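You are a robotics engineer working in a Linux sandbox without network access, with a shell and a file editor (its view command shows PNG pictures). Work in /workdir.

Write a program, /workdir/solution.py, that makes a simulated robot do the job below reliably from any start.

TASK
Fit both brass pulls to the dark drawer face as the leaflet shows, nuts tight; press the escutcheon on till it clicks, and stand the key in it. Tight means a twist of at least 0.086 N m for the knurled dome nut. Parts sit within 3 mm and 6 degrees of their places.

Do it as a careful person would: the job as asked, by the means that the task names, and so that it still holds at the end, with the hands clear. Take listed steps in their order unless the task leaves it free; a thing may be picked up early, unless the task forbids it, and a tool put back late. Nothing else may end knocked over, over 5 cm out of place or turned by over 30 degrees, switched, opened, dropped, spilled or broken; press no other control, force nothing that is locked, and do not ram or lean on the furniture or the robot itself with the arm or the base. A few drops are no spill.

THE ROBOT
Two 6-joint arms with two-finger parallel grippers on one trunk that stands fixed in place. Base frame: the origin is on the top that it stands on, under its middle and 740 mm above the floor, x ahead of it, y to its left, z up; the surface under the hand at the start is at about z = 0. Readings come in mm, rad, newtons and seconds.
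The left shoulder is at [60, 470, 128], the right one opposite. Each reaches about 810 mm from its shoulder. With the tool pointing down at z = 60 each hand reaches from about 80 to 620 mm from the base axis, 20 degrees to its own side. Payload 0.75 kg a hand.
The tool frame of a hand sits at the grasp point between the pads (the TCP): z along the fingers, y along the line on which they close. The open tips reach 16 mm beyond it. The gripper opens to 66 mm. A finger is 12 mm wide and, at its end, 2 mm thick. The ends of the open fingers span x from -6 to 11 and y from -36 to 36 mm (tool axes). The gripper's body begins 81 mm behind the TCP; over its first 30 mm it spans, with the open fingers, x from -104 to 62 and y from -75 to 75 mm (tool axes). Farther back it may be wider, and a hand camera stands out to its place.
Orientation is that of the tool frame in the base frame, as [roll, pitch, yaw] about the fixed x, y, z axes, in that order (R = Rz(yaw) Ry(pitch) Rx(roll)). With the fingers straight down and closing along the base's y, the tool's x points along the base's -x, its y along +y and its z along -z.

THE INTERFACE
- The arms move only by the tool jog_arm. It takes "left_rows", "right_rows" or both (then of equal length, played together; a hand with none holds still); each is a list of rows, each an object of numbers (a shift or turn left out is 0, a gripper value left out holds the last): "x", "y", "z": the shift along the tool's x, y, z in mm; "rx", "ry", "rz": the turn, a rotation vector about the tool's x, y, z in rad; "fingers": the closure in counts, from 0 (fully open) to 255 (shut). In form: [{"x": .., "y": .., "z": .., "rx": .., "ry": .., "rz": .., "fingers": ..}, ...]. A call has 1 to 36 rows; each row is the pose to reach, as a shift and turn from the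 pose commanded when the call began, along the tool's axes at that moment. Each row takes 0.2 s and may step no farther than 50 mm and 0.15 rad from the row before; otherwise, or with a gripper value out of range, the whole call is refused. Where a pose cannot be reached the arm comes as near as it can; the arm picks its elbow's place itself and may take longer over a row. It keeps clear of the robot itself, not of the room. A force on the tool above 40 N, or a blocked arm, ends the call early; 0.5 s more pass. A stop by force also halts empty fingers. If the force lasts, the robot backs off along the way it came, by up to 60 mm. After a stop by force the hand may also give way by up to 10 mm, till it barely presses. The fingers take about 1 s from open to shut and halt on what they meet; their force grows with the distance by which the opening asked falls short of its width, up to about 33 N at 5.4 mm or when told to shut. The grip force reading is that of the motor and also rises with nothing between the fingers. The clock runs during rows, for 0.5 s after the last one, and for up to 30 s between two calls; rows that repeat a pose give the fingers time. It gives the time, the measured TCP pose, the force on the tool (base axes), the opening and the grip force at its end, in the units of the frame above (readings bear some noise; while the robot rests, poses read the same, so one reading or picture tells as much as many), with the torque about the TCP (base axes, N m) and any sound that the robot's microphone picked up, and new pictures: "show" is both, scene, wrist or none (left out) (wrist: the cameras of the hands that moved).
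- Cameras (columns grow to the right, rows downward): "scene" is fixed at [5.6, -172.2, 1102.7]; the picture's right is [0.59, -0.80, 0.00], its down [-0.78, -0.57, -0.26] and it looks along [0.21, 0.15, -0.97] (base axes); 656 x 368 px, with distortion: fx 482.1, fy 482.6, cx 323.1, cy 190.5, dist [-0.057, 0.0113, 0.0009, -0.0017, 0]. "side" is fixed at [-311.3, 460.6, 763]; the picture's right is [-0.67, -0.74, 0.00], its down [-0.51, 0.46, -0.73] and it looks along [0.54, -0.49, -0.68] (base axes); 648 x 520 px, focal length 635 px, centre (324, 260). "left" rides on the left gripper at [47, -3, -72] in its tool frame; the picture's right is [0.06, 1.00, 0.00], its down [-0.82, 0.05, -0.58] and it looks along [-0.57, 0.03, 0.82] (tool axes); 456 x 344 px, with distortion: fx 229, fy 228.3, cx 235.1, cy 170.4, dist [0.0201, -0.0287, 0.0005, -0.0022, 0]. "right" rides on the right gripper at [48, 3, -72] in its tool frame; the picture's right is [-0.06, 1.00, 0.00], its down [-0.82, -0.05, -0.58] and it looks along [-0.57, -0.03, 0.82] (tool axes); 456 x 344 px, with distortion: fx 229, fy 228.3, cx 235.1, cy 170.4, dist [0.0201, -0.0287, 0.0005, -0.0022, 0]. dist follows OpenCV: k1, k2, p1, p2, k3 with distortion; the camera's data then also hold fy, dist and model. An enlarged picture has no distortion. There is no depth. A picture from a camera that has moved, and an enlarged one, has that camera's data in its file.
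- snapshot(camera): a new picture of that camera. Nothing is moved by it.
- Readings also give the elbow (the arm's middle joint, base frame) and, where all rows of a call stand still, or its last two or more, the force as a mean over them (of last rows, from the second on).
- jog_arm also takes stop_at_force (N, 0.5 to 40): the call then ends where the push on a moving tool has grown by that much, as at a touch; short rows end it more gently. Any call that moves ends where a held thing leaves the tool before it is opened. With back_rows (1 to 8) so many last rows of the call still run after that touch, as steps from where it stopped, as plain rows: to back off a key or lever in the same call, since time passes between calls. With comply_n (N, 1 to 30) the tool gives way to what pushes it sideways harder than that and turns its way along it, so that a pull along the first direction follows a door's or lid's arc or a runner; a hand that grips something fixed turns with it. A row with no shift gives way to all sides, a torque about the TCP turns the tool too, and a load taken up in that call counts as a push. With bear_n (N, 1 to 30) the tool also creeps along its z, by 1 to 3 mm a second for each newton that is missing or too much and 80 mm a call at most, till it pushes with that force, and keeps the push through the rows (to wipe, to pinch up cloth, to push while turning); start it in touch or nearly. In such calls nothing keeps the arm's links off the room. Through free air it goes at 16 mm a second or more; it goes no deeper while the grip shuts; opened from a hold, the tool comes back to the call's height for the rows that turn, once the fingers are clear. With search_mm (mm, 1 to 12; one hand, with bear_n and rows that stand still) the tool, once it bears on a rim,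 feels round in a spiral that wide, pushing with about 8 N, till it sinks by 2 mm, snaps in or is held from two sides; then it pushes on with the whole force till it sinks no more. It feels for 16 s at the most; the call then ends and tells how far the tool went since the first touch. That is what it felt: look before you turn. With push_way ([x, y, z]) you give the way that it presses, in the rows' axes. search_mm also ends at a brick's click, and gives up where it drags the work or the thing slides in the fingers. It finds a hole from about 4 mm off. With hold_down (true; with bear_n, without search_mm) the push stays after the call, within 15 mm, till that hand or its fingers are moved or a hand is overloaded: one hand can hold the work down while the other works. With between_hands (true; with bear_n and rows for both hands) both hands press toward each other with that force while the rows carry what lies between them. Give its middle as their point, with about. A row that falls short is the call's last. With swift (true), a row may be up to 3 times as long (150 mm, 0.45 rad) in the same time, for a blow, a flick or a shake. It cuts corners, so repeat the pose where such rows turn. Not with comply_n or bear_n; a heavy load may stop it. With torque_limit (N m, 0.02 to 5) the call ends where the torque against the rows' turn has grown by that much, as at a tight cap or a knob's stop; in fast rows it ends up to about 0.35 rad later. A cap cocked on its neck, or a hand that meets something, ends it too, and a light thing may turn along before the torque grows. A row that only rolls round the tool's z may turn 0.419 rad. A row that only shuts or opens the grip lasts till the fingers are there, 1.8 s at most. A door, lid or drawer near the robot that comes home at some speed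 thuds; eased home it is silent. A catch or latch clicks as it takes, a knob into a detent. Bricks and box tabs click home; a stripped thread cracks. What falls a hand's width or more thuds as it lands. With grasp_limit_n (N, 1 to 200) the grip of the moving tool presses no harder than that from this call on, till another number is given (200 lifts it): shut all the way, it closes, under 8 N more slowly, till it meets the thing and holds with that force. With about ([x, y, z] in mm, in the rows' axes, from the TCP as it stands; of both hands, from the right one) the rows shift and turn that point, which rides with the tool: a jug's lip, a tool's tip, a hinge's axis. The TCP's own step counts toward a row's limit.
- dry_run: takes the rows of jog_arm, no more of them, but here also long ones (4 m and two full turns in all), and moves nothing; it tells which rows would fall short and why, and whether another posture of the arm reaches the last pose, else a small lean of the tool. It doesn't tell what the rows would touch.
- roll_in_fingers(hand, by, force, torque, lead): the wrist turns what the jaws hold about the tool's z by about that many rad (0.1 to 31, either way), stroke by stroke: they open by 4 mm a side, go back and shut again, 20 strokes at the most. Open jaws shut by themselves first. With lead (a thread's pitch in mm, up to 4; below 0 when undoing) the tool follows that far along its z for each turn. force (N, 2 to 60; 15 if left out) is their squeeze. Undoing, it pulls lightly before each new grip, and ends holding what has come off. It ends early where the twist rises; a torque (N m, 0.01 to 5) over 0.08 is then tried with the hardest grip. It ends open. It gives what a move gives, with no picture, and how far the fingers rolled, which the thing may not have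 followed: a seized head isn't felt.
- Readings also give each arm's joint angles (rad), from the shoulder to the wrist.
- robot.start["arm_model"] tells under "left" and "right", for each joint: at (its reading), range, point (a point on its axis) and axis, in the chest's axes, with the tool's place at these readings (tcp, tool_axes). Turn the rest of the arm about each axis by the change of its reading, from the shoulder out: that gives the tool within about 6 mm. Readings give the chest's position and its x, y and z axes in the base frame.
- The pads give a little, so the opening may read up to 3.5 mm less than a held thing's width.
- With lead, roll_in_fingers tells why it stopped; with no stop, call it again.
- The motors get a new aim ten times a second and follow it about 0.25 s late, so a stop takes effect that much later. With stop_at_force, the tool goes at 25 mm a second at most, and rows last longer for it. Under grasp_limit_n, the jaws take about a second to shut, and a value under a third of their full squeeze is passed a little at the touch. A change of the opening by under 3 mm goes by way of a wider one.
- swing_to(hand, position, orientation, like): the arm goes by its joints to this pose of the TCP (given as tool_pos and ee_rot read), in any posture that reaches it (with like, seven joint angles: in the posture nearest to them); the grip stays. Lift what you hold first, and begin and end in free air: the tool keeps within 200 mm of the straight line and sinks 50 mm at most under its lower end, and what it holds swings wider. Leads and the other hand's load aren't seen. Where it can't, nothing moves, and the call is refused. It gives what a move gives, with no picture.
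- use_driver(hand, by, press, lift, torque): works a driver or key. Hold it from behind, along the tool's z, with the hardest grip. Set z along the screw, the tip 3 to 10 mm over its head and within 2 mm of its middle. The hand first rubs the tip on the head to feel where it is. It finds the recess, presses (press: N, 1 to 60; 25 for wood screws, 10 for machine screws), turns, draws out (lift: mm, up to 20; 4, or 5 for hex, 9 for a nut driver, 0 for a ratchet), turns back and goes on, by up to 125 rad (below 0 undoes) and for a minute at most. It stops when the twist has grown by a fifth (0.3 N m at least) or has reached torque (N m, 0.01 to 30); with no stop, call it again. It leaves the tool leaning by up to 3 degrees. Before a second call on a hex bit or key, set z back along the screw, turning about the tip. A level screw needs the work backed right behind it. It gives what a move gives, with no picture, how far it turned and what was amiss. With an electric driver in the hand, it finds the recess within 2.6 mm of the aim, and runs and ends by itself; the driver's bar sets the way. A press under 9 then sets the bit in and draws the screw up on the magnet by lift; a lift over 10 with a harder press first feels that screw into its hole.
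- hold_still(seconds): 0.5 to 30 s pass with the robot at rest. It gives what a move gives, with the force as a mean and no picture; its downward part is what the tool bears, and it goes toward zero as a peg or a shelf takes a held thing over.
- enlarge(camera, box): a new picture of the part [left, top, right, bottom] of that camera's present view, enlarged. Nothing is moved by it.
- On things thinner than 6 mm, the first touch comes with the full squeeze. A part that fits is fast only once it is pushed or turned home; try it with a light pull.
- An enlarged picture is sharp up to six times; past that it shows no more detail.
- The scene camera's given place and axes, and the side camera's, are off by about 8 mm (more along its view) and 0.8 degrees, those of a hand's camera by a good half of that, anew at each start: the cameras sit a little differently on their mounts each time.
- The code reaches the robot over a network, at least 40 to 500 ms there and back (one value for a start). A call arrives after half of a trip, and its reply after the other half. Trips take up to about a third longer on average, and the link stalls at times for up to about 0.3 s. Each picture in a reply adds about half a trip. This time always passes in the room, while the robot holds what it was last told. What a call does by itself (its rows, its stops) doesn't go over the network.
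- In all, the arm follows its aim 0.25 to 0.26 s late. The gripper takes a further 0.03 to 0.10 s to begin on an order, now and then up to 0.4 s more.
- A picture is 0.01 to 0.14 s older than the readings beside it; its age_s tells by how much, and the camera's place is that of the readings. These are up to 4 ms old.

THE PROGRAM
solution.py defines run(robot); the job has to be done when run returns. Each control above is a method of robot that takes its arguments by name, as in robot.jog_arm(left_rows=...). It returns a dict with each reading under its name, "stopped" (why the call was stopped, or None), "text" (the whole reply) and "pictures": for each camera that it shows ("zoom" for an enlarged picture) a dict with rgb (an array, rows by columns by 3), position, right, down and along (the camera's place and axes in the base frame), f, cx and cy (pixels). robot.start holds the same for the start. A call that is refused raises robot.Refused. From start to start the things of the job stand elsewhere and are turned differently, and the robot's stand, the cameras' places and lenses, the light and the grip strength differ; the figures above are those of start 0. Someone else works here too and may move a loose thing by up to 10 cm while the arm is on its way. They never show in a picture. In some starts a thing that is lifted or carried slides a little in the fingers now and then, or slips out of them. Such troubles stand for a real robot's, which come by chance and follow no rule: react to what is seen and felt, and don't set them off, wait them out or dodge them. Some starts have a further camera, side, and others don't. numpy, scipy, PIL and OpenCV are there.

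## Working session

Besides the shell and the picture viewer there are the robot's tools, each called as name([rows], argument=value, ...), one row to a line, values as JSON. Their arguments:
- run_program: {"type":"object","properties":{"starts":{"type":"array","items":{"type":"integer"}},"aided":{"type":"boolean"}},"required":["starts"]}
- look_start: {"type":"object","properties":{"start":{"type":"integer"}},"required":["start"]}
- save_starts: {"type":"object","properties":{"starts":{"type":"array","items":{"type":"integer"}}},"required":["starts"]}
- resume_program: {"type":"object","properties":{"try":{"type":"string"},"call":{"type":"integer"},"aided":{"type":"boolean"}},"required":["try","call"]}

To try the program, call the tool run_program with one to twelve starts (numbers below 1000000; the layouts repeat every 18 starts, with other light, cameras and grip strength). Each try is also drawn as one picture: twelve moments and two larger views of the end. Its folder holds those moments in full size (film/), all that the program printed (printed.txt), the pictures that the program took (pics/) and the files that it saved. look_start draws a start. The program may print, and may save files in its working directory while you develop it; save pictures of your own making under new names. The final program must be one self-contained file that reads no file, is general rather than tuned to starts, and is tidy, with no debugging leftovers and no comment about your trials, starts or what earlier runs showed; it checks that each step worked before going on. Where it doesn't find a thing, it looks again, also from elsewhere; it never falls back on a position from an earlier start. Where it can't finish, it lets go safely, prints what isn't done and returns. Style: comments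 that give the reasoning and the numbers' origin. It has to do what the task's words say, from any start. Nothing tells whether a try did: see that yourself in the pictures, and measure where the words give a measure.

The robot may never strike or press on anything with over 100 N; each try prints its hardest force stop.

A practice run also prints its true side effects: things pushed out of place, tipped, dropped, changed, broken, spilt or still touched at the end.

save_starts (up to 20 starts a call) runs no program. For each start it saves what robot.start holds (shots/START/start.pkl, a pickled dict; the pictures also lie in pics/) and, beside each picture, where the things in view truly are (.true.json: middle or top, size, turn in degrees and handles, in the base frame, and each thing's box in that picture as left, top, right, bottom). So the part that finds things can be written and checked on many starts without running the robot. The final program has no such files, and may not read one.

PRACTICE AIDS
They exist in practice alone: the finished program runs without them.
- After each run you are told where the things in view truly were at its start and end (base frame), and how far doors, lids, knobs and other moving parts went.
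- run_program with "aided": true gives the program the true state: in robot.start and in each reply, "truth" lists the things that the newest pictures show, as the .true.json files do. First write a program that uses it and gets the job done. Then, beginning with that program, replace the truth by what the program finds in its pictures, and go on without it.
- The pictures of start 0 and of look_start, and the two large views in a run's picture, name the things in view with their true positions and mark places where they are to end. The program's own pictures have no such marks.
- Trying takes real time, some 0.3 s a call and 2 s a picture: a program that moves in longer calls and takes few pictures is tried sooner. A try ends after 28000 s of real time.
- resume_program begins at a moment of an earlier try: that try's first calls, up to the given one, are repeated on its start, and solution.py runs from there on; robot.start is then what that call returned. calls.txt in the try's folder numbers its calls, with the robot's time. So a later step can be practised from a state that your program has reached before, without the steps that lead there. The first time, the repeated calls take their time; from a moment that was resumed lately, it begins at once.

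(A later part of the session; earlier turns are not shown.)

View /workdir/v/a.png

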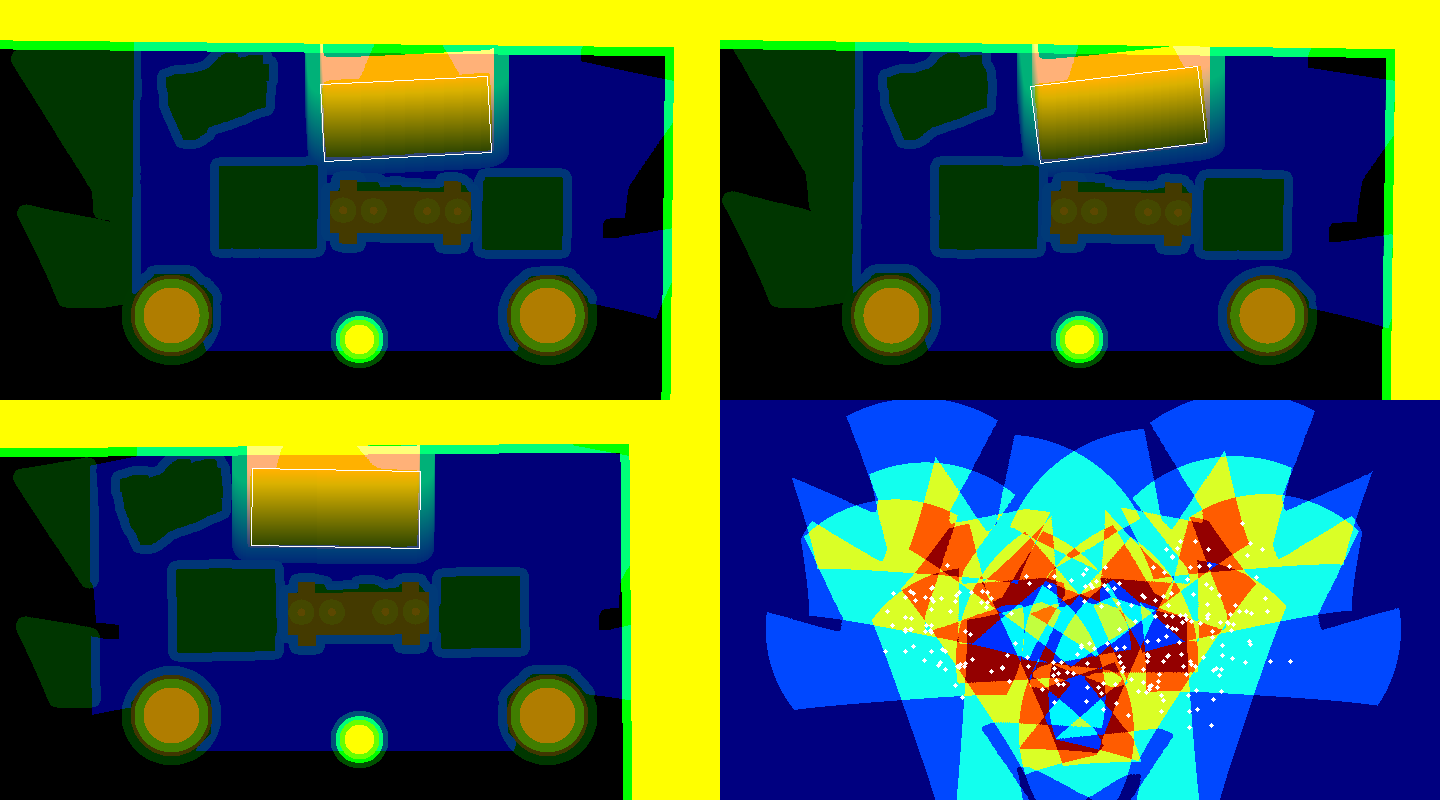

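```bash
cd /workdir && ls -la . src dev && wc -l src/* dev/*
```

```text
.:
total 100
drwxr-xr-x  9 agent agent  4096 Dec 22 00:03 .
drwxr-xr-x 22 root  root   4096 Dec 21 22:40 ..
drwxr-xr-x  2 agent agent  4096 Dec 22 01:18 dev
-rw-r--r--  1 agent agent   649 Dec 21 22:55 mont.py
drwxr-xr-x  2 agent agent  4096 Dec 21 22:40 pics
drwxr-xr-x 20 agent agent  4096 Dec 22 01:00 runs
drwxr-xr-x 20 agent agent  4096 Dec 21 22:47 shots
-rw-r--r--  1 agent agent 52276 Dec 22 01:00 solution.py
drwxr-xr-x  2 agent agent  4096 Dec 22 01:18 src
drwxr-xr-x  3 agent agent  4096 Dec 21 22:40 start0
-rw-r--r--  1 agent agent   743 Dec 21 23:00 truth.py
drwxr-xr-x  2 agent agent  4096 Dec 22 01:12 v

dev:
total 196
drwxr-xr-x 2 agent agent 4096 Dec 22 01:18 .
drwxr-xr-x 9 agent agent 4096 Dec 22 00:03 ..
-rw-r--r-- 1 agent agent 1254 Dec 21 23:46 a3.py
-rw-r--r-- 1 agent agent  961 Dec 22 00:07 a4.py
-rw-r--r-- 1 agent agent 1952 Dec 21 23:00 base0.py
-rw-r--r-- 1 agent agent  389 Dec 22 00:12 build.py
-rw-r--r-- 1 agent agent  297 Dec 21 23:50 cal0.py
-rw-r--r-- 1 agent agent 1928 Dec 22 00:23 cal8.pkl
-rw-r--r-- 1 agent agent 1670 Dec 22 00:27 cal8.py
-rw-r--r-- 1 agent agent 3922 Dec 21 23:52 core0.py
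-rw-r--r-- 1 agent agent 1267 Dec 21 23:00 e1.py
-rw-r--r-- 1 agent agent 1128 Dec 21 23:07 e2.py
-rw-r--r-- 1 agent agent 1213 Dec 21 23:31 e3.py
-rw-r--r-- 1 agent agent 2028 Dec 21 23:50 e4.py
-rw-r--r-- 1 agent agent 1921 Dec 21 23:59 g1.py
-rw-r--r-- 1 agent agent  303 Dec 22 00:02 g2.py
-rw-r--r-- 1 agent agent 1643 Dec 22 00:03 g3.py
-rw-r--r-- 1 agent agent 1300 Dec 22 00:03 g4.py
-rw-r--r-- 1 agent agent 1973 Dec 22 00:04 g5.py
-rw-r--r-- 1 agent agent  218 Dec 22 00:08 g6.py
-rw-r--r-- 1 agent agent 2812 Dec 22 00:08 g7.py
-rw-r--r-- 1 agent agent 1955 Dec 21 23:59 geo.py
-rw-r--r-- 1 agent agent 1552 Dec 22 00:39 harness.py
-rw-r--r-- 1 agent agent 1687 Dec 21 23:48 joint.py
-rw-r--r-- 1 agent agent 3276 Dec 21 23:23 kin.py
-rw-r--r-- 1 agent agent  589 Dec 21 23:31 kin0.py
-rw-r--r-- 1 agent agent 2381 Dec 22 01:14 lib.py
-rw-r--r-- 1 agent agent 1027 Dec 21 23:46 plot.py
-rw-r--r-- 1 agent agent 1346 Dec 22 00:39 res.py
-rw-r--r-- 1 agent agent 5064 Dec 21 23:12 sfm.py
-rw-r--r-- 1 agent agent 1233 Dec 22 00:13 t1.py
-rw-r--r-- 1 agent agent 1401 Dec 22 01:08 t10.py
-rw-r--r-- 1 agent agent 1733 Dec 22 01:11 t11.py
-rw-r--r-- 1 agent agent  896 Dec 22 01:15 t12.py
-rw-r--r-- 1 agent agent 1514 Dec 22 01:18 t13.py
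-rw-r--r-- 1 agent agent 1137 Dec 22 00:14 t2.py
-rw-r--r-- 1 agent agent  338 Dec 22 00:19 t3.py
-rw-r--r-- 1 agent agent 1800 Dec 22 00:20 t4.py
-rw-r--r-- 1 agent agent 1829 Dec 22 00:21 t5.py
-rw-r--r-- 1 agent agent  856 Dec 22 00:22 t6.py
-rw-r--r-- 1 agent agent  902 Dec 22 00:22 t7.py
-rw-r--r-- 1 agent agent  928 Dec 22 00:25 t8.py
-rw-r--r-- 1 agent agent 1357 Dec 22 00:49 t9.py
-rw-r--r-- 1 agent agent 1823 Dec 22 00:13 x1.py
-rw-r--r-- 1 agent agent 4384 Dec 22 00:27 x2.py
-rw-r--r-- 1 agent agent  748 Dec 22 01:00 x3.py
-rw-r--r-- 1 agent agent 3485 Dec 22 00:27 xlib.py

src:
total 76
drwxr-xr-x 2 agent agent  4096 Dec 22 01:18 .
drwxr-xr-x 9 agent agent  4096 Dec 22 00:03 ..
-rw-r--r-- 1 agent agent  3500 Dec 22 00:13 10_math.py
-rw-r--r-- 1 agent agent  7726 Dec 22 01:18 20_view.py
-rw-r--r-- 1 agent agent  4788 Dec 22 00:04 30_shapes.py
-rw-r--r-- 1 agent agent  5939 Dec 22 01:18 40_parts.py
-rw-r--r-- 1 agent agent 14409 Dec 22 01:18 50_arm.py
-rw-r--r-- 1 agent agent  9239 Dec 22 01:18 55_room.py
-rw-r--r-- 1 agent agent  7695 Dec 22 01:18 60_calibration.py
-rw-r--r-- 1 agent agent  2481 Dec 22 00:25 65_finding.py
   115 src/10_math.py
   150 src/20_view.py
   109 src/30_shapes.py
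   114 src/40_parts.py
   281 src/50_arm.py
   185 src/55_room.py
   154 src/60_calibration.py
    47 src/65_finding.py
    24 dev/a3.py
    19 dev/a4.py
    37 dev/base0.py
     6 dev/build.py
     4 dev/cal0.py
     6 dev/cal8.pkl
     8 dev/cal8.py
    74 dev/core0.py
    30 dev/e1.py
    22 dev/e2.py
    23 dev/e3.py
    42 dev/e4.py
    27 dev/g1.py
     6 dev/g2.py
    24 dev/g3.py
    24 dev/g4.py
    31 dev/g5.py
     5 dev/g6.py
    47 dev/g7.py
    30 dev/geo.py
    33 dev/harness.py
    31 dev/joint.py
    57 dev/kin.py
    15 dev/kin0.py
    43 dev/lib.py
    17 dev/plot.py
    21 dev/res.py
   103 dev/sfm.py
    19 dev/t1.py
    21 dev/t10.py
    32 dev/t11.py
    16 dev/t12.py
    26 dev/t13.py
    18 dev/t2.py
     6 dev/t3.py
    29 dev/t4.py
    34 dev/t5.py
    13 dev/t6.py
    13 dev/t7.py
    11 dev/t8.py
    19 dev/t9.py
    28 dev/x1.py
    48 dev/x2.py
    12 dev/x3.py
    49 dev/xlib.py
  2358 total
```

```bash
cd /workdir && cat src/10_math.py src/20_view.py src/30_shapes.py
```

```text
import copy
from functools import cached_property

import cv2
import numpy as np
from scipy.spatial.transform import Rotation

X_AXIS, Y_AXIS, UP = np.eye(3)
DOWN = np.diag([-1.0, 1.0, -1.0])       # fingers down, camera on the robot's side


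class Trouble(Exception):
    """A step did not work out; the text says how."""


# ---------------------------------------------------------------- geometry

def unit(v):
    v = np.asarray(v, float)
    return v / np.maximum(np.linalg.norm(v, axis=-1, keepdims=True), 1e-12)


def length(v):
    return float(np.linalg.norm(v))


def turn(vector):
    """The rotation matrix of a rotation vector."""
    return cv2.Rodrigues(np.array(vector, float))[0]


def turn_of(matrix):
    """The rotation vector of a rotation matrix."""
    return Rotation.from_matrix(matrix).as_rotvec()


def wrap(angle):
    return (angle + np.pi) % (2 * np.pi) - np.pi


def angle_between(a, b):
    return float(np.arctan2(length(np.cross(a, b)), np.dot(a, b)))


def angle_about(axis, a, b):
    """The turn about axis that takes a's direction to b's."""
    return float(np.arctan2(np.dot(axis, np.cross(a, b)),
                            np.dot(a, b) - np.dot(a, axis) * np.dot(b, axis)))


def aligning(a, b):
    """The smallest rotation that takes direction a to direction b."""
    return turn(unit(np.cross(a, b)) * angle_between(a, b))


def orthonormal(matrix):
    u, _, v = np.linalg.svd(matrix)
    return u @ v


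class Pose:
    """A rigid placement: axes R (as columns) and origin p."""

    def __init__(self, R=None, p=(0, 0, 0)):
        self.R = np.eye(3) if R is None else np.array(R, float)
        self.p = np.array(p, float)

    def __matmul__(self, other):
        return Pose(self.R @ other.R, self.R @ other.p + self.p)

    def __call__(self, points):
        return np.asarray(points, float) @ self.R.T + self.p

    def inverse(self):
        return Pose(self.R.T, -self.R.T @ self.p)

    def moved(self, shift=(0, 0, 0), rotation=(0, 0, 0)):
        """Shifted, and turned about its own origin, along the outer axes."""
        return Pose(turn(rotation) @ self.R, self.p + shift)

    def raised(self, height):
        return self.moved(UP * height)

    @property
    def yaw(self):
        return float(np.arctan2(self.R[1, 0], self.R[0, 0]))

    @property
    def tilt(self):
        return angle_between(self.R[:, 2], UP)


def level(x, y, z, yaw=0.0):
    return Pose(turn(UP * yaw), (x, y, z))


def robust_fit(misfit, start, spread, scales, centre=None):
    """Gauss-Newton fit that gives stray measurements little say (Cauchy weights).

    misfit(x) gives one number per measurement; spread is how far each unknown is
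    expected to lie from centre; scales lists, round by round, the misfit that
    still counts as good. Returns the unknowns and the last misfits."""
    x = np.array(start, float)
    spread = np.asarray(spread, float)
    centre = x.copy() if centre is None else centre
    for scale in scales:
        r = misfit(x)
        steps = np.minimum(spread * 0.01, 0.05)
        slope = np.array([(misfit(x + step * e) - r) / step
                          for step, e in zip(steps, np.eye(len(x)))]).T
        # Neighbouring outline points share their errors; ten count as one.
        weight = 0.1 / (scale ** 2 + r ** 2)
        normal = slope.T @ (slope * weight[:, None]) + np.diag(spread ** -2)
        x -= np.linalg.solve(normal, slope.T @ (weight * r) + (x - centre) / spread ** 2)
    return x, misfit(x)


# ---------------------------------------------------------------- pictures

class View:
    """One picture: its lens, its colours sorted by material, and where it was taken."""

    def __init__(self, picture, camera, joints=None, balance=(1, 1, 1)):
        self.camera, self.joints = camera, joints
        self.rgb = picture["rgb"].astype(np.float32)
        self.size = np.array(self.rgb.shape[1::-1])
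        # The given centre counts from the picture's corner, pixels from their middles.
        self.lens = np.array([[picture["f"], 0, picture["cx"] - 0.5],
                              [0, picture.get("fy", picture["f"]), picture["cy"] - 0.5],
                              [0, 0, 1]])
        self.dist = np.array(picture.get("dist", np.zeros(5)), float)
        self.zoom = picture["f"] / 229
        self.hidden = np.zeros(self.rgb.shape[:2], bool)      # behind the fingers
        self.sort_colours(balance)

    def sort_colours(self, balance):
        """Sorts the pixels by material; balance undoes the camera's colour cast."""
        r, g, b = cv2.split(cv2.GaussianBlur(self.rgb, (0, 0), 0.8) * np.float32(balance))
        top = np.maximum(np.maximum(r, g), b)
        self.light = (r + g + b) / 3
        # Yellowness reads about 0.4 on brass, 0.22 on bare wood, 0.18 on the drawer
        # face. Highlights on brass wash out, but nothing else is both so bright and warm.
        self.yellow = (np.minimum(r, g) - b) / (top + 15)
        self.core = (self.yellow > 0.3) | ((g > 205) & (self.yellow > 0.08))
        # Colours blur, so the rim of brass lies halfway between it and what is beside it.
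        beside = cv2.erode(self.yellow, np.ones((9, 9)))
        self.brass = self.core | (grown(self.core, 3) & (self.yellow > (beside + 0.42) / 2))
        # Red over green reads about 0.38 on the drawer face, 0.17 on brass and trays.
        self.red = ((r - g) / (top + 15) > 0.28) & (g - b > 0.08 * r) & (r > 40)
        # Red over blue reads -0.15 on the bench, 0 on paper and steel, 0.3 on the trays.
        self.warm = (r - b) / (top + 15)
        self.bench = (self.warm < -0.07) & (b > 60)
        self.brown = (self.warm > 0.17) & ~self.red & ~self.brass
        self.grey = (self.warm > -0.07) & (self.warm < 0.15)

    def pixels(self, points, camera=None):
        """Where points appear; those behind the camera come out far off the picture."""
        camera = camera or self.camera
        local = (np.asarray(points, float) - camera.p) @ camera.R
        depth = np.maximum(local[..., 2], 1e-3)
        x, y = local[..., 0] / depth, local[..., 1] / depth
        k1, k2, p1, p2 = self.dist[:4]
        rr = np.minimum(x * x + y * y, 2.0)       # the lens model ends at the corners
        gain = 1 + k1 * rr + k2 * rr * rr
        u = x * gain + 2 * p1 * x * y + p2 * (rr + 2 * x * x)
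        v = y * gain + p1 * (rr + 2 * y * y) + 2 * p2 * x * y
        found = np.stack([u, v], -1) * self.lens[[0, 1], [0, 1]] + self.lens[:2, 2]
        return np.where(local[..., 2:] > 5, np.clip(found, -1e4, 1e4), -1e4)

    def local_rays(self, pixels):
        """Unit rays through pixels, in the camera's axes."""
        if len(pixels) == 0:
            return np.zeros((0, 3))
        flat = cv2.undistortPoints(np.asarray(pixels, float).reshape(-1, 1, 2),
                                   self.lens, self.dist).reshape(-1, 2)
        return unit(np.c_[flat, np.ones(len(flat))])

    def rays(self, pixels):
        return self.local_rays(pixels) @ self.camera.R.T

    def ground(self, pixels, height):
        """Where the rays through pixels come down to that height."""
        rays = self.rays(pixels)
        reach = (height - self.camera.p[2]) / np.minimum(rays[:, 2], -1e-3)
        return self.camera.p + rays * reach[:, None]

    def sample(self, image, pixels):
        """The image's values at pixels, and whether each is in plain view."""
        pixels = np.asarray(pixels)
        column, row = np.moveaxis(np.clip(np.rint(pixels), 0, self.size - 1).astype(int), -1, 0)
        inside = ((pixels > 1) & (pixels < self.size - 2)).all(-1)
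        return image[row, column], inside & ~self.hidden[row, column]

    def sharpen(self, points, normals, reach=3, image=None):
        """Slides points along their normals to where the colour changes fastest.

        Gives the new points, to a fraction of a pixel, and which of them are in
        plain view and on a real edge."""
        if len(points) == 0:
            return points, np.zeros(0, bool)
        image = self.rgb if image is None else image
        steps = np.arange(-reach - 0.5, reach + 1.01, 0.5)
        lines = (points[:, None] + steps[:, None] * normals[:, None]).astype(np.float32)
        profile = cv2.remap(image, lines, None, cv2.INTER_LINEAR).reshape(len(points), len(steps), -1)
        change = unit(profile[:, -2:].mean(1) - profile[:, :2].mean(1))
        slope = np.einsum("nkc,nc->nk", profile[:, 2:] - profile[:, :-2], change)
        peak = np.clip(slope.argmax(1), 1, slope.shape[1] - 2)
        near = np.abs(np.arange(slope.shape[1]) - peak[:, None]) <= 3
        weight = np.maximum(slope - 0.4 * slope.max(1, keepdims=True), 0) * near
        shift = (weight * steps[1:-1]).sum(1) / np.maximum(weight.sum(1), 1e-6)
        plain = self.sample(self.hidden, lines[:, [0, -1]])[1].all(1)
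        return points + shift[:, None] * normals, plain & (slope.max(1) > 3)

    def outline(self, mask, reach=3, image=None):
        """The picture's edges along a mask's rim; colour alone is blurred over two pixels."""
        mask = mask.astype(np.uint8)
        loops = [c[:, 0] for c in cv2.findContours(mask, cv2.RETR_LIST, cv2.CHAIN_APPROX_NONE)[0]
                 if len(c) >= 12]
        if not loops:
            return np.zeros((0, 2))
        points = thinned(np.concatenate(loops), 3000)
        down, right = np.gradient(cv2.GaussianBlur(mask.astype(np.float32), (0, 0), 1.5))
        normals = -unit(np.c_[right[points[:, 1], points[:, 0]], down[points[:, 1], points[:, 0]]])
        points, good = self.sharpen(points, normals, reach, image)
        return points[good]

    @cached_property
    def brass_edges(self):
        return self.outline(closed(self.brass, 3 if self.zoom < 3 else 5), 2 if self.zoom < 1.5 else 3)


def opened(mask, size):
    return cv2.morphologyEx(mask.astype(np.uint8), cv2.MORPH_OPEN, np.ones((size, size))) > 0


def closed(mask, size):
    return cv2.morphologyEx(mask.astype(np.uint8), cv2.MORPH_CLOSE, np.ones((size, size))) > 0


def grown(mask, pixels):
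    disc = cv2.getStructuringElement(cv2.MORPH_ELLIPSE, (2 * int(pixels) + 1,) * 2)
    return cv2.dilate(mask.astype(np.uint8), disc) > 0


def patches(mask, least):
    """The mask's connected patches of at least so many pixels, as (column, row) lists."""
    count, labels, stats, _ = cv2.connectedComponentsWithStats(mask.astype(np.uint8))
    return [np.argwhere(labels == n)[:, ::-1] for n in range(1, count)
            if stats[n, cv2.CC_STAT_AREA] >= least]


def thinned(items, most):
    """At most so many of the items, evenly spread."""
    return items[np.linspace(0, len(items) - 1, min(most, len(items))).astype(int)]


def line_distance(points, corners):
    """Distance of plane points from a chain of corners; positive on the chain's left."""
    start, along = corners[:-1], np.diff(corners, axis=0)
    offset = points[:, None] - start
    part = np.clip((offset * along).sum(-1) / np.maximum((along ** 2).sum(-1), 1e-12), 0, 1)
    gap = np.linalg.norm(offset - part[..., None] * along, axis=-1)
    side = along[:, 0] * offset[..., 1] - along[:, 1] * offset[..., 0]
    nearest = np.arange(len(points)), gap.argmin(1)
    return gap[nearest] * np.sign(side[nearest])


# ---------------------------------------------------------------- shapes
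# Every shape tells, for rays from one origin (in its own axes), by how many mm they
# miss it; rays that hit it give a negative number. On its outline that is zero.

def mirrored(half):
    half = np.array(half, float)
    return np.r_[half, half[::-1] * (-1, 1)]


def ring(x, y, radius, count=24):
    angles = np.arange(count) * 2 * np.pi / count
    return np.c_[x + radius * np.cos(angles), y + radius * np.sin(angles)]


def rectangle(x0, x1, y0, y1):
    return np.array([(x0, y0), (x1, y0), (x1, y1), (x0, y1)], float)


class Figure:
    """Signed distance from a plane figure with holes, tabulated on a fine grid."""

    def __init__(self, corners, holes=(), cell=0.1, margin=6):
        self.cell = cell
        self.low = corners.min(0) - margin
        self.last = np.ceil((corners.max(0) + margin - self.low) / cell)
        grid = np.zeros(self.last[::-1].astype(int) + 1, np.uint8)
        for loop, value in [(corners, 1)] + [(hole, 0) for hole in holes]:
            cv2.fillPoly(grid, [np.int32(np.rint((loop - self.low) / cell * 16))], value, shift=4)
        outside, inside = (cv2.distanceTransform(g, cv2.DIST_L2, cv2.DIST_MASK_PRECISE)
                           for g in (1 - grid, grid))
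        self.table = cv2.GaussianBlur((outside - inside + grid) * np.float32(cell), (0, 0), 1)

    def __call__(self, x, y):
        u, v = (x - self.low[0]) / self.cell, (y - self.low[1]) / self.cell
        cu, cv = np.clip(u, 0, self.last[0] - 1.001), np.clip(v, 0, self.last[1] - 1.001)
        i, j = cv.astype(int), cu.astype(int)
        a, b, t = cv - i, cu - j, self.table
        return ((1 - a) * ((1 - b) * t[i, j] + b * t[i, j + 1])
                + a * ((1 - b) * t[i + 1, j] + b * t[i + 1, j + 1])
                + np.hypot(u - cu, v - cv) * self.cell)


def crossing(origin, rays, heights):
    """x and y of rays where they pass the given heights."""
    steep = np.where(np.abs(rays[:, 2]) < 1e-3, 1e-3, rays[:, 2])
    reach = (np.asarray(heights) - origin[2]) / steep[:, None]
    return origin[0] + reach * rays[:, :1], origin[1] + reach * rays[:, 1:2]


class Sheet:
    """A flat part; its underside is at z = 0."""

    def __init__(self, corners, holes, thickness):
        self.figure = Figure(corners, holes)
        self.heights = np.linspace(0, thickness, 3)
        x, y = (g.ravel() for g in np.mgrid[-60:61:3.0, -60:61:3.0])
        flat = np.r_[corners, np.c_[x, y][self.figure(x, y) < 0]]
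        self.cloud = np.concatenate([np.c_[flat, np.full(len(flat), z)] for z in (0, thickness)])

    def miss(self, origin, rays):
        return self.figure(*crossing(origin, rays, self.heights)).min(1)


class Lathe:
    """A round part about z, from its profile of (radius, height), taken as solid."""

    def __init__(self, profile):
        profile = np.array(profile, float)
        self.figure = Figure(mirrored(profile), cell=0.05)
        self.middle = UP * (profile[0, 1] + profile[-1, 1]) / 2
        self.cloud = np.concatenate([np.c_[ring(0, 0, r, 16), np.full(16, z)] for r, z in profile])
        self.reach = np.linalg.norm(self.cloud - self.middle, axis=1).max()

    def miss(self, origin, rays):
        along = rays @ (self.middle - origin)
        for span in (self.reach, self.reach / 8):       # coarse, then fine
            along = along[:, None] + np.linspace(-span, span, 17)
            points = origin + along[..., None] * rays[:, None]
            gap = self.figure(np.hypot(points[..., 0], points[..., 1]), points[..., 2])
            along = along[np.arange(len(rays)), gap.argmin(1)]
        return gap.min(1)


class Wire:
    """A part of round section, from chains of (x, y, z, radius): a row of spheres."""

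    def __init__(self, *chains):
        beads = []
        for chain in map(np.array, chains):
            run = np.r_[0, np.cumsum(np.linalg.norm(np.diff(chain[:, :3], axis=0), axis=1))]
            places = np.linspace(0, run[-1], int(run[-1] / 0.7) + 2)
            beads.append(np.array([np.interp(places, run, column) for column in chain.T]).T)
        beads = np.concatenate(beads)
        self.centres, self.radii = beads[:, :3], beads[:, 3]
        self.cloud = np.concatenate([self.centres[::2] + self.radii[::2, None] * way
                                     for way in np.r_[np.eye(3), -np.eye(3)]])

    def miss(self, origin, rays):
        offset = self.centres - origin
        across = np.maximum((offset ** 2).sum(1) - (rays @ offset.T) ** 2, 0)
        return (np.sqrt(across) - self.radii).min(1)


def miss_of(shape, pose, camera, local_rays):
    """By how much a camera's rays miss the shape at that pose."""
    seen = pose.inverse() @ camera
    return shape.miss(seen.p, local_rays @ seen.R.T)
```

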